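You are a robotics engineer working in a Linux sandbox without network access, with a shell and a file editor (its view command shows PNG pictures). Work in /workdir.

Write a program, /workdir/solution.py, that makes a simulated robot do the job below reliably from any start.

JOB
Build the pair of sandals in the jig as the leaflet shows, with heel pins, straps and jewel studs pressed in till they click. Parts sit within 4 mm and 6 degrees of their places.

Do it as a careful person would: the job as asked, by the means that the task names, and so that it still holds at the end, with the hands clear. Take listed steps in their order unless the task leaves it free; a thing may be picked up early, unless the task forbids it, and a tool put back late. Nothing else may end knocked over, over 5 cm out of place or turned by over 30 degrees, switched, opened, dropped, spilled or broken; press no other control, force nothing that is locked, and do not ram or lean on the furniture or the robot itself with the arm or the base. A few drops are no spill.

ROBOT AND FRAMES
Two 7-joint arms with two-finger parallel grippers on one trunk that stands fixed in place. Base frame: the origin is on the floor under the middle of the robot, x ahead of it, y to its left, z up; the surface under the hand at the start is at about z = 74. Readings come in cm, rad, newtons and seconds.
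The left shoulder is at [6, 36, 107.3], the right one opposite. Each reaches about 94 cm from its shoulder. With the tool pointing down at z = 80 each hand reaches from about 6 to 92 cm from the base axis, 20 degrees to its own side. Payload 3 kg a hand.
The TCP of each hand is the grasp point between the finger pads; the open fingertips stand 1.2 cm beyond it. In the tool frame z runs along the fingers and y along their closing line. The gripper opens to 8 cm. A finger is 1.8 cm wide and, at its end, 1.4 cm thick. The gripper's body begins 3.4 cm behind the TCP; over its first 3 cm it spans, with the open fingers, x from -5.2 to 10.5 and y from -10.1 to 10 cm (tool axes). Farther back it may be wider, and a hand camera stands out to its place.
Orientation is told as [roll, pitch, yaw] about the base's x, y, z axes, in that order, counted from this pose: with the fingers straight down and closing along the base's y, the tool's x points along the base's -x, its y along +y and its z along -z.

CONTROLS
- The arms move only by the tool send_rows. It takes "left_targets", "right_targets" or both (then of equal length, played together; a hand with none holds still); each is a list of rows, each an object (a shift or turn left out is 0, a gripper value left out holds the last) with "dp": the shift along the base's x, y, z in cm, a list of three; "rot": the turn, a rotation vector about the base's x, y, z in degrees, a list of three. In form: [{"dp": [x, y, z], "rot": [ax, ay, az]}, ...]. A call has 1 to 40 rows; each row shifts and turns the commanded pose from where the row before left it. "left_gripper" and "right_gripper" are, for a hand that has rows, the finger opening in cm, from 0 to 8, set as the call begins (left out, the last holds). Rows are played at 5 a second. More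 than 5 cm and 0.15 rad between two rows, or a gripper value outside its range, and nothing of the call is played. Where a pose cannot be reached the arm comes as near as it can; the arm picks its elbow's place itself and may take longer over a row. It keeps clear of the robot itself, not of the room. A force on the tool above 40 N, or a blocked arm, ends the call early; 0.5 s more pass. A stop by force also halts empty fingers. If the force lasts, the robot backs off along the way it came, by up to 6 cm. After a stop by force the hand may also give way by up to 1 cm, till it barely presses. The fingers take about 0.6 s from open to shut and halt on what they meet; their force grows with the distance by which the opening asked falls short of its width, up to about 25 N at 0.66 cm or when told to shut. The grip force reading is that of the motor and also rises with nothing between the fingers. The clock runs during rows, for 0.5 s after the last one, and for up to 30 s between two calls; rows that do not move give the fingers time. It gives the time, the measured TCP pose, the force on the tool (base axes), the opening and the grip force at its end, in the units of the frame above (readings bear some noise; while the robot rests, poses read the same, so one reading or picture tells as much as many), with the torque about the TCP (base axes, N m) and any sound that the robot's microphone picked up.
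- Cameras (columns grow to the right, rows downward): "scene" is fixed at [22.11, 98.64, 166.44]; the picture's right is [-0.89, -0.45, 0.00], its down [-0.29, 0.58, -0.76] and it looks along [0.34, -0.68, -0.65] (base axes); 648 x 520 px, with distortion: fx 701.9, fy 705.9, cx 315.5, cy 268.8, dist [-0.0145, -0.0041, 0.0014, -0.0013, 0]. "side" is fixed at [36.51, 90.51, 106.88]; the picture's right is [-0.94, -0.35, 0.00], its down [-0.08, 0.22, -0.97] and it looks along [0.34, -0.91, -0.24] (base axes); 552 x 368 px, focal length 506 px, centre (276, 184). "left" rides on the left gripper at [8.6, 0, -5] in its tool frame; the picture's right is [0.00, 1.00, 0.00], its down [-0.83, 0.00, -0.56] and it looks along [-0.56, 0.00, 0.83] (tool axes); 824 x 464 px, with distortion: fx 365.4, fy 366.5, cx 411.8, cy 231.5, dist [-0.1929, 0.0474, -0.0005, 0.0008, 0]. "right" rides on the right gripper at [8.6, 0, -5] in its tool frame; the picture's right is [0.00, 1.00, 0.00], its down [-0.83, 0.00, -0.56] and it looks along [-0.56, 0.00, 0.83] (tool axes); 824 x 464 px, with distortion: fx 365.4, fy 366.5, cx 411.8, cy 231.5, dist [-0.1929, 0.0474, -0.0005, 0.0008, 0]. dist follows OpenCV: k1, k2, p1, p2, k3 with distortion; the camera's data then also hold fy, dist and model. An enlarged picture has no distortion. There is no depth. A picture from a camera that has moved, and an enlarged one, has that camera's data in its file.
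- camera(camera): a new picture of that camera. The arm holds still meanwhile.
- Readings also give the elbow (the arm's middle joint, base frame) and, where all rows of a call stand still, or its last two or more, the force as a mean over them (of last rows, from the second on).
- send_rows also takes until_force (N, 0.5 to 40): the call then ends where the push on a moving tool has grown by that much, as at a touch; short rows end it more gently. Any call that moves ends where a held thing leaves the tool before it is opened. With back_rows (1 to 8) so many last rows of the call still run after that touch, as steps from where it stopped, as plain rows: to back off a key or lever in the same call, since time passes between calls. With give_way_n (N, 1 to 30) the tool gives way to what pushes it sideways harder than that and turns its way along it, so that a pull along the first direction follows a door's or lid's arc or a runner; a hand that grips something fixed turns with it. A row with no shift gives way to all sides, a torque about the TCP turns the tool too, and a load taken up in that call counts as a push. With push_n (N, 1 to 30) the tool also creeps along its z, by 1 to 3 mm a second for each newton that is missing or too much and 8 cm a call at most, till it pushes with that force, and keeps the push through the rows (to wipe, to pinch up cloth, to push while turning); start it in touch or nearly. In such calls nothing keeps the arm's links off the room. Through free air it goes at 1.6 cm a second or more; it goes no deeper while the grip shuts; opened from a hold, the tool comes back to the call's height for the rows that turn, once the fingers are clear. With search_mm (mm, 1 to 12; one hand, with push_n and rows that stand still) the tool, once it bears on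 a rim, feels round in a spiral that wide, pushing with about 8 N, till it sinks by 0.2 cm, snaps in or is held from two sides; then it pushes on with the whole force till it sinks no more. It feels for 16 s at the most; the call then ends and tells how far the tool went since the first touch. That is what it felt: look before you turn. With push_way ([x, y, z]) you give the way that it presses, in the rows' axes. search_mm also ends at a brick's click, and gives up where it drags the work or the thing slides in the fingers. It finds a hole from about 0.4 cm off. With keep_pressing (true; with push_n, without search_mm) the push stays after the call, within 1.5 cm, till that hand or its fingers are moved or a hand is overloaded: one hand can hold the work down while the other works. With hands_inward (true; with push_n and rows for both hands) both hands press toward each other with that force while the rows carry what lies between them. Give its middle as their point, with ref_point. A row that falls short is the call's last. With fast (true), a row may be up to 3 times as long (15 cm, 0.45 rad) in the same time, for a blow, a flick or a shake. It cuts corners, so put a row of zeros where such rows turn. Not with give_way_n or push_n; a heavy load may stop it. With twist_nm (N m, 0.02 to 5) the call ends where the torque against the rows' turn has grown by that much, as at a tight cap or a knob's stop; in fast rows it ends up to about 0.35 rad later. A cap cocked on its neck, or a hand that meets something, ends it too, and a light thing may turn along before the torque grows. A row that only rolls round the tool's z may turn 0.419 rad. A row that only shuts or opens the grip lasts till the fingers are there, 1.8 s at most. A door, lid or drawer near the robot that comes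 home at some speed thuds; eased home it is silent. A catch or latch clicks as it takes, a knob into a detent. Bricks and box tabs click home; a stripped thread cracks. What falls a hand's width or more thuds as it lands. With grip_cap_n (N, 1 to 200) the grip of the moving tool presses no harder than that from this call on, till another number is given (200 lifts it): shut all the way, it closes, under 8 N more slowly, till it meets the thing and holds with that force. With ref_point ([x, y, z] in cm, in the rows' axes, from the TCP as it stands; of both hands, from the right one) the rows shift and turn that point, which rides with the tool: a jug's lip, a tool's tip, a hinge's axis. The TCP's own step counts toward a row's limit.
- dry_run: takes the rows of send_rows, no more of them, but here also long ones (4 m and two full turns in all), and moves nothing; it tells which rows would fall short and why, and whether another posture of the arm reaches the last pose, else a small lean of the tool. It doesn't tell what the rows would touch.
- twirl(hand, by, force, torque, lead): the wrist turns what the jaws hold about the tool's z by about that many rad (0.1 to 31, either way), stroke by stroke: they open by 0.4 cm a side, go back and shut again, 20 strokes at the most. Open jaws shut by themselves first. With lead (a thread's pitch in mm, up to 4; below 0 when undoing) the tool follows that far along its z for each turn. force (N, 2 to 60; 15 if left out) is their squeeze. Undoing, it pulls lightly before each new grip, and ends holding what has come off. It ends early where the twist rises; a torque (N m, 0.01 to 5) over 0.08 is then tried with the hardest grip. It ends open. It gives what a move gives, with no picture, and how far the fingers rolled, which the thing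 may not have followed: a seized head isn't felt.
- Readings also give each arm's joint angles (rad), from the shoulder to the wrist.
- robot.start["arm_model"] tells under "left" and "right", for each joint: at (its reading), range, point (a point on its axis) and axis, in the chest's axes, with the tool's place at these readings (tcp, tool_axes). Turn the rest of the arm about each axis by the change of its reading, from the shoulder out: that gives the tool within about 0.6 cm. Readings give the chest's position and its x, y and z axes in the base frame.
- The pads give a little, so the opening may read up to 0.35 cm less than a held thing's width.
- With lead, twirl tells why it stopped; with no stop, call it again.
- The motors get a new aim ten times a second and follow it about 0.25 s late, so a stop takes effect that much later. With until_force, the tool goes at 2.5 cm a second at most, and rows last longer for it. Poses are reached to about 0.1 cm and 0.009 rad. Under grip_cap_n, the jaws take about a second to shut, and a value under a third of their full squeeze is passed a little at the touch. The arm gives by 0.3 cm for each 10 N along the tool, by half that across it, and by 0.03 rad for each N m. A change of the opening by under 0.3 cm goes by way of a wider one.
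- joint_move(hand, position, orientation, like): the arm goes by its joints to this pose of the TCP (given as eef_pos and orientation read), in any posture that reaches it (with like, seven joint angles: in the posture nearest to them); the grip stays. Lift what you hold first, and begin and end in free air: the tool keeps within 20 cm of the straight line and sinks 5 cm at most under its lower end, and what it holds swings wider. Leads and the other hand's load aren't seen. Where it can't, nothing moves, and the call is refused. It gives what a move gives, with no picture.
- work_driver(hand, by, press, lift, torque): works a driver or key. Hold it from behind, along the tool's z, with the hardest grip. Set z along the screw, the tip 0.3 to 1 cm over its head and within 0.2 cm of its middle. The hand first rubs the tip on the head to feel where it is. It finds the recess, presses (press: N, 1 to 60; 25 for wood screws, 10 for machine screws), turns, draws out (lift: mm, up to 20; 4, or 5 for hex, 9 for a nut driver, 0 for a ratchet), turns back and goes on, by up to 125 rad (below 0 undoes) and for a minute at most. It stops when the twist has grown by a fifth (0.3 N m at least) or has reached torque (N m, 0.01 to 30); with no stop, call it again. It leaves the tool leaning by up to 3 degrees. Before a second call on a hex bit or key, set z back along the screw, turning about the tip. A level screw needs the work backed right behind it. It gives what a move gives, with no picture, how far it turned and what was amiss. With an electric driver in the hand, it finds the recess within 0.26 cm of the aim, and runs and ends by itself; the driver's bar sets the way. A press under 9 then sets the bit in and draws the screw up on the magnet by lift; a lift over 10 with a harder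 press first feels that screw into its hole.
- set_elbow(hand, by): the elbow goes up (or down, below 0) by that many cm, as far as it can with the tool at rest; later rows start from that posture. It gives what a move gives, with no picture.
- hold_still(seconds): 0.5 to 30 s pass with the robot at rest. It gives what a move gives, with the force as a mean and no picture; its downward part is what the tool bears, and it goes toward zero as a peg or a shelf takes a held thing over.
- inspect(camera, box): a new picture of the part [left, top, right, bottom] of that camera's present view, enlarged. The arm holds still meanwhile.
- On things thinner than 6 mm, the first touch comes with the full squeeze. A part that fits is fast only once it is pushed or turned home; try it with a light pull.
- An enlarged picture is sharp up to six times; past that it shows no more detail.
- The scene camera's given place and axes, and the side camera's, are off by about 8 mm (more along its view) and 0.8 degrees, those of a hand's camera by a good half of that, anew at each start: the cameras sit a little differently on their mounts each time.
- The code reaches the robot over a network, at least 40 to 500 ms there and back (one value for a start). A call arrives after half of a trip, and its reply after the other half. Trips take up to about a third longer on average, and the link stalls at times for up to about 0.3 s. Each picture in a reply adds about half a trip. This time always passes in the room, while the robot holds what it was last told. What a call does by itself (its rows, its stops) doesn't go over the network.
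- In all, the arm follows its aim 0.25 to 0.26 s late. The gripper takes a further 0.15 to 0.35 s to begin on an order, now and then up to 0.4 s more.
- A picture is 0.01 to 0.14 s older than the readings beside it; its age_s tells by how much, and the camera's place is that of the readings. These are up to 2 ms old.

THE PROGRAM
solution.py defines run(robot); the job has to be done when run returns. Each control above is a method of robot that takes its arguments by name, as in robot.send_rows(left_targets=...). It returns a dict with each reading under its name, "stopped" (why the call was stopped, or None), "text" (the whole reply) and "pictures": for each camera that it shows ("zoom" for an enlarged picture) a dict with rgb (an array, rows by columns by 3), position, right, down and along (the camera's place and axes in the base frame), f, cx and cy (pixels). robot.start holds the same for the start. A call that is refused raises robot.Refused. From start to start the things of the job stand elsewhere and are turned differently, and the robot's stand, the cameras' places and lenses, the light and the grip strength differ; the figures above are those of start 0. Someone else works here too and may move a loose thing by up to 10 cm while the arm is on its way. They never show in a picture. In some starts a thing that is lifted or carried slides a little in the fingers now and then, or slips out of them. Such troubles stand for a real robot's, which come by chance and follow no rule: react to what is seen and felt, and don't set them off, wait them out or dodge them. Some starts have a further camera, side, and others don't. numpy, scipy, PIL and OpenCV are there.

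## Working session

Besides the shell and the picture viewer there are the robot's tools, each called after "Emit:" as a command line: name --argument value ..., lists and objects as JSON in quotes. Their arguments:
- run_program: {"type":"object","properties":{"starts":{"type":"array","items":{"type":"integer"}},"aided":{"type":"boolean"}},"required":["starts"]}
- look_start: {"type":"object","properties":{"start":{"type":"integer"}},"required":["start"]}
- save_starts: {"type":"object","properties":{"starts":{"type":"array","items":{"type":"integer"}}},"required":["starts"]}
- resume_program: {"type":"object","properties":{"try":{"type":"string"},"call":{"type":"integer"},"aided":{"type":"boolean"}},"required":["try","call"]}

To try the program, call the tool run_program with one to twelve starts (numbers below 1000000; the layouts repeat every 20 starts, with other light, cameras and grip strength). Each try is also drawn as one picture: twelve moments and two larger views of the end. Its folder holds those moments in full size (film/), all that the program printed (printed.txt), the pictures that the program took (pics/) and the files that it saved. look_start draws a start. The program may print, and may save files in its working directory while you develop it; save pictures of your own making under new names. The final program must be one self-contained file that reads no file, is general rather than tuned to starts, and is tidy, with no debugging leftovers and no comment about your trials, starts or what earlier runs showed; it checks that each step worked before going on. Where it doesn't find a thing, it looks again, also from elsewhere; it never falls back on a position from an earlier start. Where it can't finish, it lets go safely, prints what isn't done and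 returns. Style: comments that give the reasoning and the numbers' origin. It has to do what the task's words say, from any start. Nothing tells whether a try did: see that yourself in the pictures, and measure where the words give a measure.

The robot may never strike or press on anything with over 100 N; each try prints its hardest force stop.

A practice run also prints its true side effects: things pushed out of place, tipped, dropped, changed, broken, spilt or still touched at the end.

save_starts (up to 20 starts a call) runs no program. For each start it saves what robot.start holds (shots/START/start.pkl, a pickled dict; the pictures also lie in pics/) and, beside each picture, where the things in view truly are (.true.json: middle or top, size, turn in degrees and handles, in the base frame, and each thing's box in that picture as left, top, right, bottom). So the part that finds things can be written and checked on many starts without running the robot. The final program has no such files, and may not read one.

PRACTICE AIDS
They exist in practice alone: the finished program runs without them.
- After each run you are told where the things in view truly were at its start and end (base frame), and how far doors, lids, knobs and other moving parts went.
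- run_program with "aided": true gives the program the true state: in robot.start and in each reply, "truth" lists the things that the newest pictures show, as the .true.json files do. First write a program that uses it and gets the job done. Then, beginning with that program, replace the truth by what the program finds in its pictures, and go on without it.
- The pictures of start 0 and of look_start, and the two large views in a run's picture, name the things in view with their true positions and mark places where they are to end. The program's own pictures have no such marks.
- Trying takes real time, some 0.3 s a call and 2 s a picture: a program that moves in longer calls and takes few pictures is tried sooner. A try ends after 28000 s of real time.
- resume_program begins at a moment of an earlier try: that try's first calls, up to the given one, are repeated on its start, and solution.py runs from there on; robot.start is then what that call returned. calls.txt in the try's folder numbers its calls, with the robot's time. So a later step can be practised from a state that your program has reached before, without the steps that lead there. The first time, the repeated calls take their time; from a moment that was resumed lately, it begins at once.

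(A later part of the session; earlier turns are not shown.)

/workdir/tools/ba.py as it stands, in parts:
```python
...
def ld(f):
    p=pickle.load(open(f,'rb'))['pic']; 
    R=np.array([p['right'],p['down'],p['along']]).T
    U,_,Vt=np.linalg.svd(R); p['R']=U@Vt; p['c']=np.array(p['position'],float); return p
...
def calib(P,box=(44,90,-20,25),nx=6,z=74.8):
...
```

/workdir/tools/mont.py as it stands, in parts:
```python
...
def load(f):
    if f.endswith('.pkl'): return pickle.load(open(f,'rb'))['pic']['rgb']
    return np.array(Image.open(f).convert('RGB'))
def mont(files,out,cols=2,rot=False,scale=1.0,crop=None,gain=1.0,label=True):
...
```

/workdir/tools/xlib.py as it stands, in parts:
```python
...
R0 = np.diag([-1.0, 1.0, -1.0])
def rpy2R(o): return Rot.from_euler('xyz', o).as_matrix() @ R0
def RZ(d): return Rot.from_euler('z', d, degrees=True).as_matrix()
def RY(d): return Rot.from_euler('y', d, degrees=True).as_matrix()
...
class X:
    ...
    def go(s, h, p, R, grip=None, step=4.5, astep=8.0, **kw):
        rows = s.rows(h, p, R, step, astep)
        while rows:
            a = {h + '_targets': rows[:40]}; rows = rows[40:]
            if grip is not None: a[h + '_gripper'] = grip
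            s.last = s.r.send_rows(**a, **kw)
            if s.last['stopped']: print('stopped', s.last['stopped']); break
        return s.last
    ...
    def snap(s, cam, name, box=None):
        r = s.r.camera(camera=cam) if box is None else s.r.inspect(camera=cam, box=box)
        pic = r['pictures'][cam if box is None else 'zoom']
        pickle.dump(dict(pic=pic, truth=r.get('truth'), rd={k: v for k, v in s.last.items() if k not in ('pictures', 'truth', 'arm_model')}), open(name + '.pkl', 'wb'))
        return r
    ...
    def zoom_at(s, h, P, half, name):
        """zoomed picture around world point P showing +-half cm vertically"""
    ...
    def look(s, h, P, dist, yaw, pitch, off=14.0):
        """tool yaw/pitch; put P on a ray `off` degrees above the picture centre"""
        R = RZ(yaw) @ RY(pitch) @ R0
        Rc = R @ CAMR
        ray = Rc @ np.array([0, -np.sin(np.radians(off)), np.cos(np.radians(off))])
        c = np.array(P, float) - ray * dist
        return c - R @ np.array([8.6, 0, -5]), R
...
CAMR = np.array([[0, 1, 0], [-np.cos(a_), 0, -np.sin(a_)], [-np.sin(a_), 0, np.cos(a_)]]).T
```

Emit:
run_program --starts '[10,11,12,13,14,15,16,17,18,19]' --aided true

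```text
start 10: the program ran to its end; ended at 23 s after 18 calls; force stops 0; side effects: none; picture: runs/008_start10/film.png
truly, at the start (base frame, cm): heel tip middle [80.2, 3.8, 75.3], turned 19.0 degrees; pegged heel middle [79.4, 10.6, 76.6], turned 5.0 degrees; left slotted sole middle [61.1, 13.5, 77.3], turned 0.0 degrees; bent shank middle [58.3, 37.4, 74.1], turned -13.0 degrees; left footbed middle [61.1, 24.6, 77.2], turned 0.0 degrees; heel tip middle [76.4, -7.7, 75.3], turned -94.0 degrees; pegged heel middle [78.8, -14.9, 76.6], turned -47.0 degrees; right slotted sole middle [61.1, -19.5, 77.3], turned 0.0 degrees; bent shank middle [62.0, -39.8, 75.2], turned -43.0 degrees; right footbed middle [61.1, -30.6, 77.2], turned 0.0 degrees; padded heel pin middle [86.6, 31.4, 76.6], turned 75.0 degrees; tall silver strap middle [79.8, 31.3, 77.0], turned -173.0 degrees; low glitter strap middle [72.8, 35.3, 75.9], turned -115.0 degrees; jewel stud middle [91.9, 26.8, 74.8], turned -122.0 degrees; padded heel pin middle [59.9, -2.2, 75.7], turned -104.0 degrees; tall silver strap middle [77.0, -29.8, 77.4], turned 0.0 degrees
truly, at the end (base frame, cm): heel tip middle [80.2, 3.8, 75.3], turned 19.0 degrees; pegged heel middle [79.4, 10.6, 76.6], turned 5.0 degrees; left slotted sole middle [61.1, 13.5, 77.3], turned 0.0 degrees; bent shank middle [58.3, 37.4, 74.1], turned -13.0 degrees; left footbed middle [61.1, 24.6, 77.2], turned 0.0 degrees; heel tip middle [76.4, -7.7, 75.3], turned -94.0 degrees; pegged heel middle [78.8, -14.9, 76.6], turned -47.0 degrees; right slotted sole middle [61.1, -19.5, 77.3], turned 0.0 degrees; bent shank middle [62.0, -39.8, 75.2], turned -43.0 degrees; right footbed middle [61.1, -30.6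, 77.2], turned 0.0 degrees; padded heel pin middle [86.6, 31.4, 76.6], turned 75.0 degrees; tall silver strap middle [79.8, 31.3, 77.0], turned -173.0 degrees; low glitter strap middle [72.8, 35.3, 75.9], turned -115.0 degrees; jewel stud middle [91.9, 26.8, 74.8], turned -122.0 degrees; padded heel pin middle [59.9, -2.2, 75.7], turned -104.0 degrees; tall silver strap middle [77.0, -29.8, 77.4], turned 0.0 degrees
y0 -3 1797881634.0214634
1797881671.1866982
/workdir/runs/008_start10 2 posix.uname_result(sysname='Linux', nodename='vm', release='6.18.44-fc-v3296', version='#1 SMP PREEMPT_DYNAMIC @0', machine='x86_64')

start 11: the program ran to its end; ended at 19 s after 18 calls; force stops 0; side effects: none; picture: runs/008_start11/film.png
truly, at the start (base frame, cm): heel tip middle [79.0, 10.7, 75.3], turned -7.0 degrees; pegged heel middle [79.0, 21.5, 76.6], turned 10.0 degrees; left slotted sole middle [60.2, 7.1, 76.6], turned -137.0 degrees; bent shank middle [49.2, 48.1, 74.1], turned -178.0 degrees; left footbed middle [61.1, 34.6, 77.2], turned 0.0 degrees; heel tip middle [80.3, 3.1, 75.3], turned 2.0 degrees; pegged heel middle [79.6, -4.6, 76.6], turned 5.0 degrees; right slotted sole middle [61.1, -9.5, 77.3], turned 0.0 degrees; bent shank middle [83.8, -17.6, 74.6], turned -6.0 degrees; right footbed middle [61.1, -20.6, 77.2], turned 0.0 degrees; padded heel pin middle [70.1, 23.1, 75.7], turned 141.0 degrees; tall silver strap middle [73.6, 46.4, 77.0], turned -63.0 degrees; low glitter strap middle [93.2, 35.1, 75.9], turned 86.0 degrees; jewel stud middle [66.3, 48.3, 74.8], turned 104.0 degrees; padded heel pin middle [93.6, -23.1, 74.9], turned 17.0 degrees; tall silver strap middle [67.9, -29.2, 77.2], turned 120.0 degrees
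truly, at the end (base frame, cm): heel tip middle [79.0, 10.7, 75.3], turned -7.0 degrees; pegged heel middle [79.0, 21.5, 76.6], turned 10.0 degrees; left slotted sole middle [60.2, 7.1, 76.6], turned -137.0 degrees; bent shank middle [49.2, 48.1, 74.1], turned -178.0 degrees; left footbed middle [61.1, 34.6, 77.2], turned 0.0 degrees; heel tip middle [80.3, 3.1, 75.3], turned 2.0 degrees; pegged heel middle [79.6, -4.6, 76.6], turned 5.0 degrees; right slotted sole middle [61.1, -9.5, 77.3], turned 0.0 degrees; bent shank middle [83.8, -17.6, 74.6], turned -6.0 degrees; right footbed middle [61.1, -20.6, 77.2], turned 0.0 degrees; padded heel pin middle [70.1, 23.1, 75.7], turned 141.0 degrees; tall silver strap middle [73.6, 46.4, 77.0], turned -63.0 degrees; low glitter strap middle [93.2, 35.1, 75.9], turned 86.0 degrees; jewel stud middle [66.3, 48.3, 74.8], turned 104.0 degrees; padded heel pin middle [93.6, -23.1, 74.9], turned 17.0 degrees; tall silver strap middle [67.9, -29.2, 77.2], turned 120.0 degrees
y0 7 1797881658.891607
1797881693.2465034
/workdir/runs/008_start11 2 posix.uname_result(sysname='Linux', nodename='vm', release='6.18.44-fc-v3296', version='#1 SMP PREEMPT_DYNAMIC @0', machine='x86_64')

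start 12: the program ran to its end; ended at 21 s after 18 calls; force stops 0; side effects: none; picture: runs/008_start12/film.png
truly, at the start (base frame, cm): heel tip middle [77.9, 8.9, 75.3], turned 57.0 degrees; pegged heel middle [90.6, 33.2, 76.2], turned 80.0 degrees; left slotted sole middle [55.1, 11.5, 76.8], turned 180.0 degrees; bent shank middle [61.4, 45.8, 75.0], turned 66.0 degrees; left footbed middle [61.1, 34.6, 77.2], turned 0.0 degrees; heel tip middle [78.3, -4.7, 75.3], turned -134.0 degrees; pegged heel middle [89.2, -30.3, 76.2], turned 26.0 degrees; right slotted sole middle [61.1, -9.5, 77.3], turned 0.0 degrees; bent shank middle [50.0, -34.8, 74.1], turned -174.0 degrees; right footbed middle [61.1, -20.6, 77.2], turned 0.0 degrees; padded heel pin middle [75.0, 49.4, 74.9], turned 100.0 degrees; tall silver strap middle [80.0, 41.9, 77.0], turned -69.0 degrees; low glitter strap middle [75.2, 22.1, 76.3], turned 78.0 degrees; jewel stud middle [56.0, 26.9, 75.2], turned 131.0 degrees; padded heel pin middle [66.8, -0.2, 75.7], turned 109.0 degrees; tall silver strap middle [56.0, -0.5, 77.6], turned 109.0 degrees
truly, at the end (base frame, cm): heel tip middle [77.9, 8.9, 75.3], turned 57.0 degrees; pegged heel middle [90.6, 33.2, 76.2], turned 80.0 degrees; left slotted sole middle [55.1, 11.5, 76.8], turned 180.0 degrees; bent shank middle [61.4, 45.8, 75.0], turned 66.0 degrees; left footbed middle [61.1, 34.6, 77.2], turned 0.0 degrees; heel tip middle [78.3, -4.7, 75.3], turned -134.0 degrees; pegged heel middle [89.2, -30.3, 76.2], turned 26.0 degrees; right slotted sole middle [61.1, -9.5, 77.3], turned 0.0 degrees; bent shank middle [50.0, -34.8, 74.1], turned -174.0 degrees; right footbed middle [61.1, -20.6, 77.2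], turned 0.0 degrees; padded heel pin middle [75.0, 49.4, 74.9], turned 100.0 degrees; tall silver strap middle [80.0, 41.9, 77.0], turned -69.0 degrees; low glitter strap middle [75.2, 22.1, 76.3], turned 78.0 degrees; jewel stud middle [56.0, 26.9, 75.2], turned 131.0 degrees; padded heel pin middle [66.8, -0.2, 75.7], turned 109.0 degrees; tall silver strap middle [56.0, -0.5, 77.6], turned 109.0 degrees
y0 7 1797881634.2914267
1797881671.1333733
/workdir/runs/008_start12 2 posix.uname_result(sysname='Linux', nodename='vm', release='6.18.44-fc-v3296', version='#1 SMP PREEMPT_DYNAMIC @0', machine='x86_64')

start 13: the program ran to its end; ended at 15 s after 18 calls; force stops 0; side effects: none; picture: runs/008_start13/film.png
truly, at the start (base frame, cm): heel tip middle [72.8, 19.2, 75.3], turned 115.0 degrees; pegged heel middle [88.1, 43.9, 76.2], turned -87.0 degrees; left slotted sole middle [53.9, 2.1, 76.7], turned 121.0 degrees; bent shank middle [46.9, 43.8, 74.3], turned -70.0 degrees; left footbed middle [61.1, 29.6, 77.2], turned 0.0 degrees; heel tip middle [80.2, -5.2, 75.3], turned -2.0 degrees; pegged heel middle [60.3, 20.8, 76.6], turned 147.0 degrees; right slotted sole middle [61.1, -14.5, 77.3], turned 0.0 degrees; bent shank middle [73.1, -38.9, 74.1], turned 8.0 degrees; right footbed middle [61.1, -25.6, 77.2], turned 0.0 degrees; padded heel pin middle [67.4, 6.5, 75.7], turned -168.0 degrees; tall silver strap middle [91.2, 29.5, 76.8], turned 167.0 degrees; low glitter strap middle [67.4, 43.5, 75.9], turned 12.0 degrees; jewel stud middle [85.0, 38.0, 74.8], turned -83.0 degrees; padded heel pin middle [78.6, -13.1, 75.3], turned 99.0 degrees; tall silver strap middle [82.2, -30.7, 77.0], turned -111.0 degrees
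truly, at the end (base frame, cm): heel tip middle [72.8, 19.2, 75.3], turned 115.0 degrees; pegged heel middle [88.1, 43.9, 76.2], turned -87.0 degrees; left slotted sole middle [53.9, 2.1, 76.7], turned 121.0 degrees; bent shank middle [46.9, 43.8, 74.3], turned -70.0 degrees; left footbed middle [61.1, 29.6, 77.2], turned 0.0 degrees; heel tip middle [80.2, -5.2, 75.3], turned -2.0 degrees; pegged heel middle [60.3, 20.8, 76.6], turned 147.0 degrees; right slotted sole middle [61.1, -14.5, 77.3], turned 0.0 degrees; bent shank middle [73.1, -38.9, 74.1], turned 8.0 degrees; right footbed middle [61.1, -25.6, 77.2], turned 0.0 degrees; padded heel pin middle [67.4, 6.5, 75.7], turned -168.0 degrees; tall silver strap middle [91.2, 29.5, 76.8], turned 167.0 degrees; low glitter strap middle [67.4, 43.5, 75.9], turned 12.0 degrees; jewel stud middle [85.0, 38.0, 74.8], turned -83.0 degrees; padded heel pin middle [78.6, -13.1, 75.3], turned 99.0 degrees; tall silver strap middle [82.2, -30.7, 77.0], turned -111.0 degrees
y0 2 1797881680.4230428
1797881708.3032105
/workdir/runs/008_start13 2 posix.uname_result(sysname='Linux', nodename='vm', release='6.18.44-fc-v3296', version='#1 SMP PREEMPT_DYNAMIC @0', machine='x86_64')

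start 14: the program ran to its end; ended at 17 s after 18 calls; force stops 0; side effects: none; picture: runs/008_start14/film.png
truly, at the start (base frame, cm): heel tip middle [77.3, 5.8, 75.3], turned -146.0 degrees; pegged heel middle [79.7, 38.7, 76.2], turned 162.0 degrees; left slotted sole middle [61.1, 13.5, 77.3], turned 0.0 degrees; bent shank middle [55.7, 32.8, 77.5], turned 0.0 degrees; left footbed middle [61.1, 24.6, 77.2], turned 0.0 degrees; heel tip middle [76.8, 13.2, 75.3], turned -163.0 degrees; pegged heel middle [60.6, -21.2, 76.6], turned 97.0 degrees; right slotted sole middle [62.5, -8.0, 76.6], turned -176.0 degrees; bent shank middle [59.2, -39.4, 75.0], turned -148.0 degrees; right footbed middle [61.1, -30.6, 77.2], turned 0.0 degrees; padded heel pin middle [69.0, 34.6, 75.2], turned -164.0 degrees; tall silver strap middle [64.1, 0.9, 77.6], turned 98.0 degrees; low glitter strap middle [77.1, 18.8, 75.3], turned 66.0 degrees; jewel stud middle [49.4, 39.8, 74.8], turned 39.0 degrees; padded heel pin middle [71.7, -44.5, 74.9], turned 30.0 degrees; tall silver strap middle [81.1, -42.7, 76.8], turned -23.0 degrees
truly, at the end (base frame, cm): heel tip middle [77.3, 5.8, 75.3], turned -146.0 degrees; pegged heel middle [79.7, 38.7, 76.2], turned 162.0 degrees; left slotted sole middle [61.1, 13.5, 77.3], turned 0.0 degrees; bent shank middle [55.7, 32.8, 77.5], turned 0.0 degrees; left footbed middle [61.1, 24.6, 77.2], turned 0.0 degrees; heel tip middle [76.8, 13.2, 75.3], turned -163.0 degrees; pegged heel middle [60.6, -21.2, 76.6], turned 97.0 degrees; right slotted sole middle [62.5, -8.0, 76.6], turned -176.0 degrees; bent shank middle [59.2, -39.4, 75.0], turned -148.0 degrees; right footbed middle [61.1, -30.6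, 77.2], turned 0.0 degrees; padded heel pin middle [69.0, 34.6, 75.2], turned -164.0 degrees; tall silver strap middle [64.1, 0.9, 77.6], turned 98.0 degrees; low glitter strap middle [77.1, 18.8, 75.3], turned 66.0 degrees; jewel stud middle [49.4, 39.8, 74.8], turned 39.0 degrees; padded heel pin middle [71.7, -44.5, 74.9], turned 30.0 degrees; tall silver strap middle [81.1, -42.7, 76.8], turned -23.0 degrees
y0 -3 1797881633.4915445
1797881665.674408
/workdir/runs/008_start14 2 posix.uname_result(sysname='Linux', nodename='vm', release='6.18.44-fc-v3296', version='#1 SMP PREEMPT_DYNAMIC @0', machine='x86_64')

start 15: the program ran to its end; ended at 21 s after 18 calls; force stops 0; side effects: none; picture: runs/008_start15/film.png
truly, at the start (base frame, cm): heel tip middle [79.0, 1.9, 75.3], turned 1.0 degrees; pegged heel middle [72.4, 14.6, 76.6], turned -15.0 degrees; left slotted sole middle [51.1, 0.7, 77.3], turned -109.0 degrees; bent shank middle [48.6, 31.3, 77.0], turned 171.0 degrees; left footbed middle [61.1, 24.6, 77.2], turned 0.0 degrees; heel tip middle [79.6, -8.5, 75.3], turned -20.0 degrees; pegged heel middle [75.5, -46.0, 76.2], turned -104.0 degrees; right slotted sole middle [65.9, -19.9, 76.8], turned 0.0 degrees; bent shank middle [49.7, -41.6, 74.1], turned -180.0 degrees; right footbed middle [61.1, -30.6, 77.2], turned 0.0 degrees; padded heel pin middle [64.2, -2.0, 75.7], turned -53.0 degrees; tall silver strap middle [88.4, 28.0, 76.8], turned -21.0 degrees; low glitter strap middle [84.5, 38.2, 75.9], turned -164.0 degrees; jewel stud middle [69.7, 2.3, 75.6], turned 99.0 degrees; padded heel pin middle [78.8, -30.2, 76.1], turned 24.0 degrees; tall silver strap middle [64.6, -42.0, 77.0], turned 49.0 degrees
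truly, at the end (base frame, cm): heel tip middle [79.0, 1.9, 75.3], turned 1.0 degrees; pegged heel middle [72.4, 14.6, 76.6], turned -15.0 degrees; left slotted sole middle [51.1, 0.7, 77.3], turned -109.0 degrees; bent shank middle [48.6, 31.3, 77.0], turned 171.0 degrees; left footbed middle [61.1, 24.6, 77.2], turned 0.0 degrees; heel tip middle [79.6, -8.5, 75.3], turned -20.0 degrees; pegged heel middle [75.5, -46.0, 76.2], turned -104.0 degrees; right slotted sole middle [65.9, -19.9, 76.8], turned 0.0 degrees; bent shank middle [49.7, -41.6, 74.1], turned -180.0 degrees; right footbed middle [61.1, -30.6, 77.2], turned 0.0 degrees; padded heel pin middle [64.2, -2.0, 75.7], turned -53.0 degrees; tall silver strap middle [88.4, 28.0, 76.8], turned -21.0 degrees; low glitter strap middle [84.5, 38.2, 75.9], turned -164.0 degrees; jewel stud middle [69.7, 2.3, 75.6], turned 99.0 degrees; padded heel pin middle [78.8, -30.2, 76.1], turned 24.0 degrees; tall silver strap middle [64.6, -42.0, 77.0], turned 49.0 degrees
y0 -3 1797881659.2045372
1797881692.9211626
/workdir/runs/008_start15 2 posix.uname_result(sysname='Linux', nodename='vm', release='6.18.44-fc-v3296', version='#1 SMP PREEMPT_DYNAMIC @0', machine='x86_64')

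start 16: the program ran to its end; ended at 17 s after 18 calls; force stops 0; side effects: none; picture: runs/008_start16/film.png
truly, at the start (base frame, cm): heel tip middle [80.0, 16.2, 75.3], turned 0.0 degrees; pegged heel middle [79.5, 23.2, 76.6], turned 0.0 degrees; left slotted sole middle [61.1, 28.5, 77.3], turned 0.0 degrees; bent shank middle [55.8, 47.8, 77.5], turned 0.0 degrees; left footbed middle [61.1, 39.6, 77.2], turned 0.0 degrees; heel tip middle [78.7, 9.3, 75.3], turned -2.0 degrees; pegged heel middle [57.4, -3.9, 76.6], turned 129.0 degrees; right slotted sole middle [50.8, 10.5, 76.7], turned 18.0 degrees; bent shank middle [48.2, -4.9, 76.9], turned 157.0 degrees; right footbed middle [61.1, -15.6, 77.2], turned 0.0 degrees; padded heel pin middle [71.4, 16.0, 75.7], turned 136.0 degrees; tall silver strap middle [78.6, 51.2, 76.8], turned -163.0 degrees; low glitter strap middle [67.5, 47.6, 76.3], turned 116.0 degrees; jewel stud middle [88.2, 41.7, 74.8], turned -100.0 degrees; padded heel pin middle [82.0, -27.5, 74.9], turned -15.0 degrees; tall silver strap middle [93.2, -16.6, 76.8], turned 60.0 degrees
truly, at the end (base frame, cm): heel tip middle [80.0, 16.2, 75.3], turned 0.0 degrees; pegged heel middle [79.5, 23.2, 76.6], turned 0.0 degrees; left slotted sole middle [61.1, 28.5, 77.3], turned 0.0 degrees; bent shank middle [55.8, 47.8, 77.5], turned 0.0 degrees; left footbed middle [61.1, 39.6, 77.2], turned 0.0 degrees; heel tip middle [78.7, 9.3, 75.3], turned -2.0 degrees; pegged heel middle [57.4, -3.9, 76.6], turned 129.0 degrees; right slotted sole middle [50.8, 10.5, 76.7], turned 18.0 degrees; bent shank middle [48.2, -4.9, 76.9], turned 157.0 degrees; right footbed middle [61.1, -15.6, 77.2], turned 0.0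 degrees; padded heel pin middle [71.4, 16.0, 75.7], turned 136.0 degrees; tall silver strap middle [78.6, 51.2, 76.8], turned -163.0 degrees; low glitter strap middle [67.5, 47.6, 76.3], turned 116.0 degrees; jewel stud middle [88.2, 41.7, 74.8], turned -100.0 degrees; padded heel pin middle [82.0, -27.5, 74.9], turned -15.0 degrees; tall silver strap middle [93.2, -16.6, 76.8], turned 60.0 degrees
y0 12 1797881655.6244037
1797881688.744932
/workdir/runs/008_start16 2 posix.uname_result(sysname='Linux', nodename='vm', release='6.18.44-fc-v3296', version='#1 SMP PREEMPT_DYNAMIC @0', machine='x86_64')

start 17: the program ran to its end; ended at 20 s after 18 calls; force stops 0; side effects: none; picture: runs/008_start17/film.png
truly, at the start (base frame, cm): heel tip middle [79.5, 11.8, 75.3], turned -6.0 degrees; pegged heel middle [79.9, 18.5, 76.6], turned -1.0 degrees; left slotted sole middle [61.1, 23.5, 77.3], turned 0.0 degrees; bent shank middle [82.4, 44.9, 74.3], turned 79.0 degrees; left footbed middle [61.1, 34.6, 77.2], turned 0.0 degrees; heel tip middle [91.8, -18.5, 74.9], turned 160.0 degrees; pegged heel middle [78.9, -5.7, 76.6], turned -131.0 degrees; right slotted sole middle [61.1, -9.5, 77.3], turned 0.0 degrees; bent shank middle [57.2, -30.9, 74.3], turned -79.0 degrees; right footbed middle [61.1, -20.6, 77.2], turned 0.0 degrees; padded heel pin middle [59.5, 7.7, 75.7], turned -3.0 degrees; tall silver strap middle [72.1, 3.5, 77.6], turned 28.0 degrees; low glitter strap middle [94.9, 34.5, 75.9], turned -60.0 degrees; jewel stud middle [75.2, 44.3, 74.8], turned 81.0 degrees; padded heel pin middle [71.1, 11.8, 75.7], turned -89.0 degrees; tall silver strap middle [83.6, -33.2, 76.8], turned 122.0 degrees
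truly, at the end (base frame, cm): heel tip middle [79.5, 11.8, 75.3], turned -6.0 degrees; pegged heel middle [79.9, 18.5, 76.6], turned -1.0 degrees; left slotted sole middle [61.1, 23.5, 77.3], turned 0.0 degrees; bent shank middle [82.4, 44.9, 74.3], turned 79.0 degrees; left footbed middle [61.1, 34.6, 77.2], turned 0.0 degrees; heel tip middle [91.8, -18.5, 74.9], turned 160.0 degrees; pegged heel middle [78.9, -5.7, 76.6], turned -131.0 degrees; right slotted sole middle [61.1, -9.5, 77.3], turned 0.0 degrees; bent shank middle [57.2, -30.9, 74.3], turned -79.0 degrees; right footbed middle [61.1, -20.6, 77.2], turned 0.0 degrees; padded heel pin middle [59.5, 7.7, 75.7], turned -3.0 degrees; tall silver strap middle [72.1, 3.5, 77.6], turned 28.0 degrees; low glitter strap middle [94.9, 34.5, 75.9], turned -60.0 degrees; jewel stud middle [75.2, 44.3, 74.8], turned 81.0 degrees; padded heel pin middle [71.1, 11.8, 75.7], turned -89.0 degrees; tall silver strap middle [83.6, -33.2, 76.8], turned 122.0 degrees
y0 7 1797881681.0685842
1797881711.7976558
/workdir/runs/008_start17 2 posix.uname_result(sysname='Linux', nodename='vm', release='6.18.44-fc-v3296', version='#1 SMP PREEMPT_DYNAMIC @0', machine='x86_64')

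start 18: the program ran to its end; ended at 14 s after 18 calls; force stops 0; side effects: none; picture: runs/008_start18/film.png
truly, at the start (base frame, cm): heel tip middle [93.6, 35.0, 74.9], turned 34.0 degrees; pegged heel middle [79.8, 18.9, 76.6], turned 2.0 degrees; left slotted sole middle [61.1, 23.5, 77.3], turned 0.0 degrees; bent shank middle [49.6, 50.2, 74.1], turned -114.0 degrees; left footbed middle [61.1, 34.6, 77.2], turned 0.0 degrees; heel tip middle [91.7, -21.0, 74.9], turned 128.0 degrees; pegged heel middle [76.1, -10.3, 76.6], turned -5.0 degrees; right slotted sole middle [46.7, 1.4, 76.3], turned -98.0 degrees; bent shank middle [62.9, -34.1, 74.3], turned 89.0 degrees; right footbed middle [61.1, -20.6, 77.2], turned 0.0 degrees; padded heel pin middle [66.6, 2.5, 75.7], turned 133.0 degrees; tall silver strap middle [79.6, 10.5, 77.2], turned -140.0 degrees; low glitter strap middle [71.4, 42.2, 76.1], turned -66.0 degrees; jewel stud middle [68.6, 48.3, 74.8], turned 22.0 degrees; padded heel pin middle [56.0, 5.6, 75.7], turned 170.0 degrees; tall silver strap middle [79.6, -37.4, 76.8], turned 164.0 degrees
truly, at the end (base frame, cm): heel tip middle [93.6, 35.0, 74.9], turned 34.0 degrees; pegged heel middle [79.8, 18.9, 76.6], turned 2.0 degrees; left slotted sole middle [61.1, 23.5, 77.3], turned 0.0 degrees; bent shank middle [49.6, 50.2, 74.1], turned -114.0 degrees; left footbed middle [61.1, 34.6, 77.2], turned 0.0 degrees; heel tip middle [91.7, -21.0, 74.9], turned 128.0 degrees; pegged heel middle [76.1, -10.3, 76.6], turned -5.0 degrees; right slotted sole middle [46.7, 1.4, 76.3], turned -98.0 degrees; bent shank middle [62.9, -34.1, 74.3], turned 89.0 degrees; right footbed middle [61.1, -20.6, 77.2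], turned 0.0 degrees; padded heel pin middle [66.6, 2.5, 75.7], turned 133.0 degrees; tall silver strap middle [79.6, 10.5, 77.2], turned -140.0 degrees; low glitter strap middle [71.4, 42.2, 76.1], turned -66.0 degrees; jewel stud middle [68.6, 48.3, 74.8], turned 22.0 degrees; padded heel pin middle [56.0, 5.6, 75.7], turned 170.0 degrees; tall silver strap middle [79.6, -37.4, 76.8], turned 164.0 degrees
y0 7 1797881659.4080594
1797881692.4874713
/workdir/runs/008_start18 2 posix.uname_result(sysname='Linux', nodename='vm', release='6.18.44-fc-v3296', version='#1 SMP PREEMPT_DYNAMIC @0', machine='x86_64')

start 19: the program ran to its end; ended at 16 s after 18 calls; force stops 0; side effects: none; picture: runs/008_start19/film.png
truly, at the start (base frame, cm): heel tip middle [77.1, 16.7, 75.3], turned 6.0 degrees; pegged heel middle [73.2, 24.0, 76.6], turned 175.0 degrees; left slotted sole middle [53.2, 8.1, 76.6], turned -7.0 degrees; bent shank middle [69.6, 44.3, 74.3], turned 110.0 degrees; left footbed middle [61.1, 34.6, 77.2], turned 0.0 degrees; heel tip middle [80.2, 9.3, 75.3], turned -131.0 degrees; pegged heel middle [78.5, -2.9, 76.6], turned -179.0 degrees; right slotted sole middle [61.1, -9.5, 77.3], turned 0.0 degrees; bent shank middle [50.9, -34.0, 74.1], turned 17.0 degrees; right footbed middle [61.1, -20.6, 77.2], turned 0.0 degrees; padded heel pin middle [55.2, 17.3, 75.3], turned 65.0 degrees; tall silver strap middle [61.7, 17.9, 77.4], turned -177.0 degrees; low glitter strap middle [70.1, 4.3, 76.7], turned 166.0 degrees; jewel stud middle [76.9, 29.9, 76.4], turned -103.0 degrees; padded heel pin middle [92.4, -25.8, 74.9], turned 164.0 degrees; tall silver strap middle [69.2, -30.0, 77.0], turned -137.0 degrees
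truly, at the end (base frame, cm): heel tip middle [77.1, 16.7, 75.3], turned 6.0 degrees; pegged heel middle [73.2, 24.0, 76.6], turned 175.0 degrees; left slotted sole middle [53.2, 8.1, 76.6], turned -7.0 degrees; bent shank middle [69.6, 44.3, 74.3], turned 110.0 degrees; left footbed middle [61.1, 34.6, 77.2], turned 0.0 degrees; heel tip middle [80.2, 9.3, 75.3], turned -131.0 degrees; pegged heel middle [78.5, -2.9, 76.6], turned -179.0 degrees; right slotted sole middle [61.1, -9.5, 77.3], turned 0.0 degrees; bent shank middle [50.9, -34.0, 74.1], turned 17.0 degrees; right footbed middle [61.1, -20.6, 77.2], turned 0.0 degrees; padded heel pin middle [55.2, 17.3, 75.3], turned 65.0 degrees; tall silver strap middle [61.7, 17.9, 77.4], turned -177.0 degrees; low glitter strap middle [70.1, 4.3, 76.7], turned 166.0 degrees; jewel stud middle [76.9, 29.9, 76.4], turned -103.0 degrees; padded heel pin middle [92.4, -25.8, 74.9], turned 164.0 degrees; tall silver strap middle [69.2, -30.0, 77.0], turned -137.0 degrees
y0 7 1797881633.3649764
1797881665.100297
/workdir/runs/008_start19 2 posix.uname_result(sysname='Linux', nodename='vm', release='6.18.44-fc-v3296', version='#1 SMP PREEMPT_DYNAMIC @0', machine='x86_64')
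```

```bash
cd /workdir; cat > /tmp/a.py <<'E'
import sys; sys.path.insert(0,'tools')
from ba import *; from xlib import rpy2R,CAMR
import glob
np.set_printoptions(suppress=True,linewidth=200)
for run in ['007_start0','007_start3','008_start19']:
  for h,c in (('left','L'),('right','R')):
    o=[]
    for k in range(6):
        f=f'runs/{run}/{c}{k}.pkl'; d=pickle.load(open(f,'rb')); p=ld(f); rd=d['rd']
        R=rpy2R(rd[h+'_orientation'])
        o.append(list(np.round(R.T@(p['c']-np.array(rd[h+'_eef_pos'])),2))+list(np.round(Rot.from_matrix((R@CAMR).T@p['R']).as_rotvec()*1000,1))+list(rd['chest position'])+list(np.array(rd['chest axes'])[[0,0,1],[1,2,2]]*1000))
    print(run,h); print(np.array(o))
E
python3 /tmp/a.py
```

```text
007_start0 left
[[  8.59  -0.03  -5.07   0.4    0.3    1.4    0.02  -0.02 107.3   -0.1   -0.1    0.1 ]
 [  8.6   -0.08  -5.07  -0.6    1.7    2.2    0.01   0.   107.3    0.1    0.    -0.1 ]
 [  8.62  -0.01  -5.07   0.2    1.     0.5    0.02  -0.01 107.3    0.     0.     0.  ]
 [  8.61  -0.02  -5.11   0.3    1.6    0.3    0.01  -0.02 107.3   -0.1    0.     0.  ]
 [  8.58  -0.04  -5.09  -0.3    0.2    0.8    0.01  -0.01 107.3    0.     0.     0.  ]
 [  8.62  -0.08  -5.09   0.2    0.1    1.2    0.02   0.   107.3    0.    -0.2   -0.1 ]]
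007_start0 right
[[  8.56   0.16  -5.     0.4    0.7    1.4    0.02  -0.02 107.3   -0.1   -0.1    0.1 ]
 [  8.57   0.13  -4.99  -0.6    0.5    3.2    0.01   0.   107.3    0.1    0.    -0.1 ]
 [  8.56   0.13  -4.98  -0.2    0.9    1.     0.02  -0.01 107.3    0.     0.     0.  ]
 [  8.58   0.16  -5.01   0.2    0.2   -0.2    0.01  -0.02 107.3   -0.1    0.     0.  ]
 [  8.63   0.2   -4.96   0.5    0.7    1.5    0.01  -0.01 107.3    0.     0.     0.  ]
 [  8.62   0.12  -5.01  -0.9    0.2    1.5    0.02   0.   107.3    0.    -0.2   -0.1 ]]
007_start3 left
[[  8.58  -0.01  -5.1    3.6    0.1    0.2   -0.02  -0.02 107.29   0.     0.     0.  ]
 [  8.56  -0.02  -5.08   3.2    0.1   -0.3   -0.02   0.   107.29   0.1    0.    -0.1 ]
 [  8.59  -0.01  -5.08   2.5   -0.2   -0.8   -0.01  -0.01 107.29  -0.1    0.     0.  ]
 [  8.57   0.01  -5.1    1.9    0.6   -0.9   -0.02  -0.02 107.29  -0.1    0.     0.  ]
 [  8.56   0.02  -5.07   4.3    0.1   -0.3   -0.02  -0.01 107.29   0.     0.     0.  ]
 [  8.57  -0.    -5.05   2.5    0.7   -0.    -0.02   0.   107.29   0.     0.    -0.1 ]]
007_start3 right
[[  8.68   0.09  -4.95   3.2    0.1   -2.    -0.02  -0.02 107.29   0.     0.     0.  ]
 [  8.6    0.13  -5.01   3.2   -0.6    0.4   -0.02   0.   107.29   0.1    0.    -0.1 ]
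 [  8.7    0.12  -4.98   3.1   -0.    -2.1   -0.01  -0.01 107.29  -0.1    0.     0.  ]
 [  8.65   0.12  -4.99   3.8   -0.1   -1.    -0.02  -0.02 107.29  -0.1    0.     0.  ]
 [  8.71   0.12  -5.01   3.9    0.1   -0.9   -0.02  -0.01 107.29   0.     0.     0.  ]
 [  8.66   0.08  -5.08   1.8    1.6    0.1   -0.02   0.   107.29   0.     0.    -0.1 ]]
008_start19 left
[[  8.65   0.05  -5.07  -1.5   -0.1   -0.     0.02  -0.   107.28  -0.1    0.     0.  ]
 [  8.59  -0.02  -5.08  -0.     0.5    2.2    0.01   0.01 107.28   0.1    0.    -0.1 ]
 [  8.67   0.03  -5.06  -1.7    1.     0.6    0.02  -0.   107.28  -0.1    0.     0.  ]
 [  8.63   0.05  -5.05  -1.5    0.3    0.2    0.01  -0.01 107.28  -0.1    0.     0.1 ]
 [  8.61   0.08  -5.13  -0.7   -0.8    2.1    0.01  -0.   107.28   0.     0.     0.  ]
 [  8.6    0.03  -5.04  -0.5    0.3    0.8    0.01  -0.   107.28   0.     0.     0.  ]]
008_start19 right
[[  8.69  -0.1   -4.97  -0.6    0.2   -0.2    0.02  -0.   107.28  -0.1    0.     0.  ]
 [  8.67  -0.11  -4.97  -0.7    1.     0.5    0.01   0.01 107.28   0.1    0.    -0.1 ]
 [  8.72  -0.06  -4.97  -2.6    2.1    0.1    0.02  -0.   107.28  -0.1    0.     0.  ]
 [  8.68  -0.06  -4.95  -1.4   -0.2    0.7    0.01  -0.01 107.28  -0.1    0.     0.1 ]
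 [  8.72  -0.07  -4.96  -0.7   -0.3    1.2    0.01  -0.   107.28   0.     0.     0.  ]
 [  8.71  -0.08  -5.02   0.4    0.5    0.6    0.01  -0.   107.28   0.     0.     0.  ]]
```

```bash
cd /workdir
cat tools/xlib.py > solution.py; cat >> solution.py <<'E'
def run(robot):
    x = X(robot)
    x.go('right', [45, -50, 104], R0)
    def at(P, dist, yaw, pitch, off=8, zmin=87):
        p, R = x.look('left', P, dist, yaw, pitch, off=off)
        p[2] = max(p[2], zmin)
        x.go('left', p, R); x.last = robot.hold_still(seconds=0.5)
    k = 0
    for yaw, pitch, dist in [(0, -10, 32), (0, 20, 30), (-50, 10, 30), (-90, 0, 30), (45, 15, 30), (90, 10, 28)]:
        at([61, -1, 75], dist, yaw, pitch)
        x.snap('left', 'c%02d' % k, [150, 20, 674, 330])
        x.zoom_at('left', [52.5, 2.5, 75], 4.5, 'nest%d' % k)
        x.zoom_at('left', [68, 2, 75], 7, 'toe%d' % k); k += 1
    k = 0
    for yaw, pitch, dist in [(90, 25, 27), (90, -25, 40), (-90, -25, 40), (-90, 25, 27), (0, -10, 34), (-45, -15, 34)]:
        at([61, 19, 77], dist, yaw, pitch)
        x.snap('left', 'r%02d' % k)
        for n, y in (('sole', 13.5), ('bed', 24.6)):
            x.zoom_at('left', [61, y, 77], 7.5 if abs(yaw) == 90 else 10, '%s%d' % (n, k))
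            if k in (0, 3):
                x.zoom_at('left', [55, y, 79], 4.2, '%sh%d' % (n, k))
                x.zoom_at('left', [67, y, 75.5], 4.5, '%st%d' % (n, k))
        k += 1
    k = 0
    for yaw, pitch, dist in [(0, 10, 28), (-60, -10, 30), (60, -10, 30), (0, -25, 36)]:
        at([78, 22, 76], dist, yaw, pitch)
        x.snap('left', 'h%02d' % k)
        x.zoom_at('left', [78, 22, 76], 8, 'hz%d' % k); k += 1
    at([50, 50, 76], 40, 90, -20); x.snap('left', 'w0')
    at([70, 60, 76], 45, 45, -20); x.snap('left', 'w1')
    x.go('left', [55, 36, 104], RZ(-90) @ RY(-45) @ R0); x.snap('left', 'w2')
    x.go('left', [55, 36, 104], R0)
    x.go('right', [55, -36, 104], RZ(90) @ RY(-35) @ R0); x.snap('right', 'w3')
    x.go('right', [50, -40, 104], RZ(-40) @ RY(-25) @ R0); x.snap('right', 'w4')
    x.go('right', [45, -40, 100], RY(34) @ R0); x.snap('right', 'w5')
E
```

```text
(no output)
```

Emit:
run_program --starts '[10]' --aided true

```text
start 10: the program ran to its end; ended at 136 s after 100 calls; force stops 0; side effects: none; picture: runs/009_start10/film.png
truly, at the start (base frame, cm): heel tip middle [80.2, 3.8, 75.3], turned 19.0 degrees; pegged heel middle [79.4, 10.6, 76.6], turned 5.0 degrees; left slotted sole middle [61.1, 13.5, 77.3], turned 0.0 degrees; bent shank middle [58.3, 37.4, 74.1], turned -13.0 degrees; left footbed middle [61.1, 24.6, 77.2], turned 0.0 degrees; heel tip middle [76.4, -7.7, 75.3], turned -94.0 degrees; pegged heel middle [78.8, -14.9, 76.6], turned -47.0 degrees; right slotted sole middle [61.1, -19.5, 77.3], turned 0.0 degrees; bent shank middle [62.0, -39.8, 75.2], turned -43.0 degrees; right footbed middle [61.1, -30.6, 77.2], turned 0.0 degrees; padded heel pin middle [86.6, 31.4, 76.6],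 turned 75.0 degrees; tall silver strap middle [79.8, 31.3, 77.0], turned -173.0 degrees; low glitter strap middle [72.8, 35.3, 75.9], turned -115.0 degrees; jewel stud middle [91.9, 26.8, 74.8], turned -122.0 degrees; padded heel pin middle [59.9, -2.2, 75.7], turned -104.0 degrees; tall silver strap middle [77.0, -29.8, 77.4], turned 0.0 degrees
truly, at the end (base frame, cm): heel tip middle [80.2, 3.8, 75.3], turned 19.0 degrees; pegged heel middle [79.4, 10.6, 76.6], turned 5.0 degrees; left slotted sole middle [61.1, 13.5, 77.3], turned 0.0 degrees; bent shank middle [58.3, 37.4, 74.1], turned -13.0 degrees; left footbed middle [61.1, 24.6, 77.2], turned 0.0 degrees; heel tip middle [76.4, -7.7, 75.3], turned -94.0 degrees; pegged heel middle [78.8, -14.9, 76.6], turned -47.0 degrees; right slotted sole middle [61.1, -19.5, 77.3], turned 0.0 degrees; bent shank middle [62.0, -39.8, 75.2], turned -43.0 degrees; right footbed middle [61.1, -30.6, 77.2], turned 0.0 degrees; padded heel pin middle [86.6, 31.4, 76.6], turned 75.0 degrees; tall silver strap middle [79.8, 31.3, 77.0], turned -173.0 degrees; low glitter strap middle [72.8, 35.3, 75.9], turned -115.0 degrees; jewel stud middle [91.9, 26.8, 74.8], turned -122.0 degrees; padded heel pin middle [59.9, -2.2, 75.7], turned -104.0 degrees; tall silver strap middle [77.0, -29.8, 77.4], turned 0.0 degrees
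```

```bash
cd /workdir; cat > /tmp/a.py <<'E'
import sys; sys.path.insert(0,'tools')
from ba import *; from mont import *
import glob
d='runs/009_start10/'
P=[ld(f) for f in sorted(glob.glob(d+'c0*.pkl')+glob.glob(d+'r0*.pkl')+glob.glob(d+'h0*.pkl')) if 'dist' not in ld(f)]
x,M,o,pts=calib(P,box=(44,90,-25,20))
print(x.round(5).tolist(),np.median(np.abs(np.concatenate(o))))
A=np.concatenate(pts); A=A[np.abs(np.concatenate(o))<0.03]
h,b=np.histogram(A[:,2],np.arange(73.5,76,0.05)); print([(round(float(u),2),int(v)) for u,v in zip(b,h) if v>20])
mont([d+n+'.pkl' for n in ['nest1','nest3','toe1','sole1','bed2','soleh0','solet0','bedh0','bedt0','hz1','r04','w1','w2','w3','w5']],'view/a.png',3,True,scale=0.75,gain=1.3)
E
python3 /tmp/a.py
```

```text
[-0.04554, 0.09474, 0.46558, 0.00143, 0.00156, 0.00229] 0.018773604661593897
[(74.6, 23), (74.65, 55), (74.7, 99), (74.75, 239), (74.8, 505), (74.85, 239), (74.9, 114), (74.95, 25), (75.5, 25), (75.55, 32), (75.6, 55), (75.65, 26)]
```

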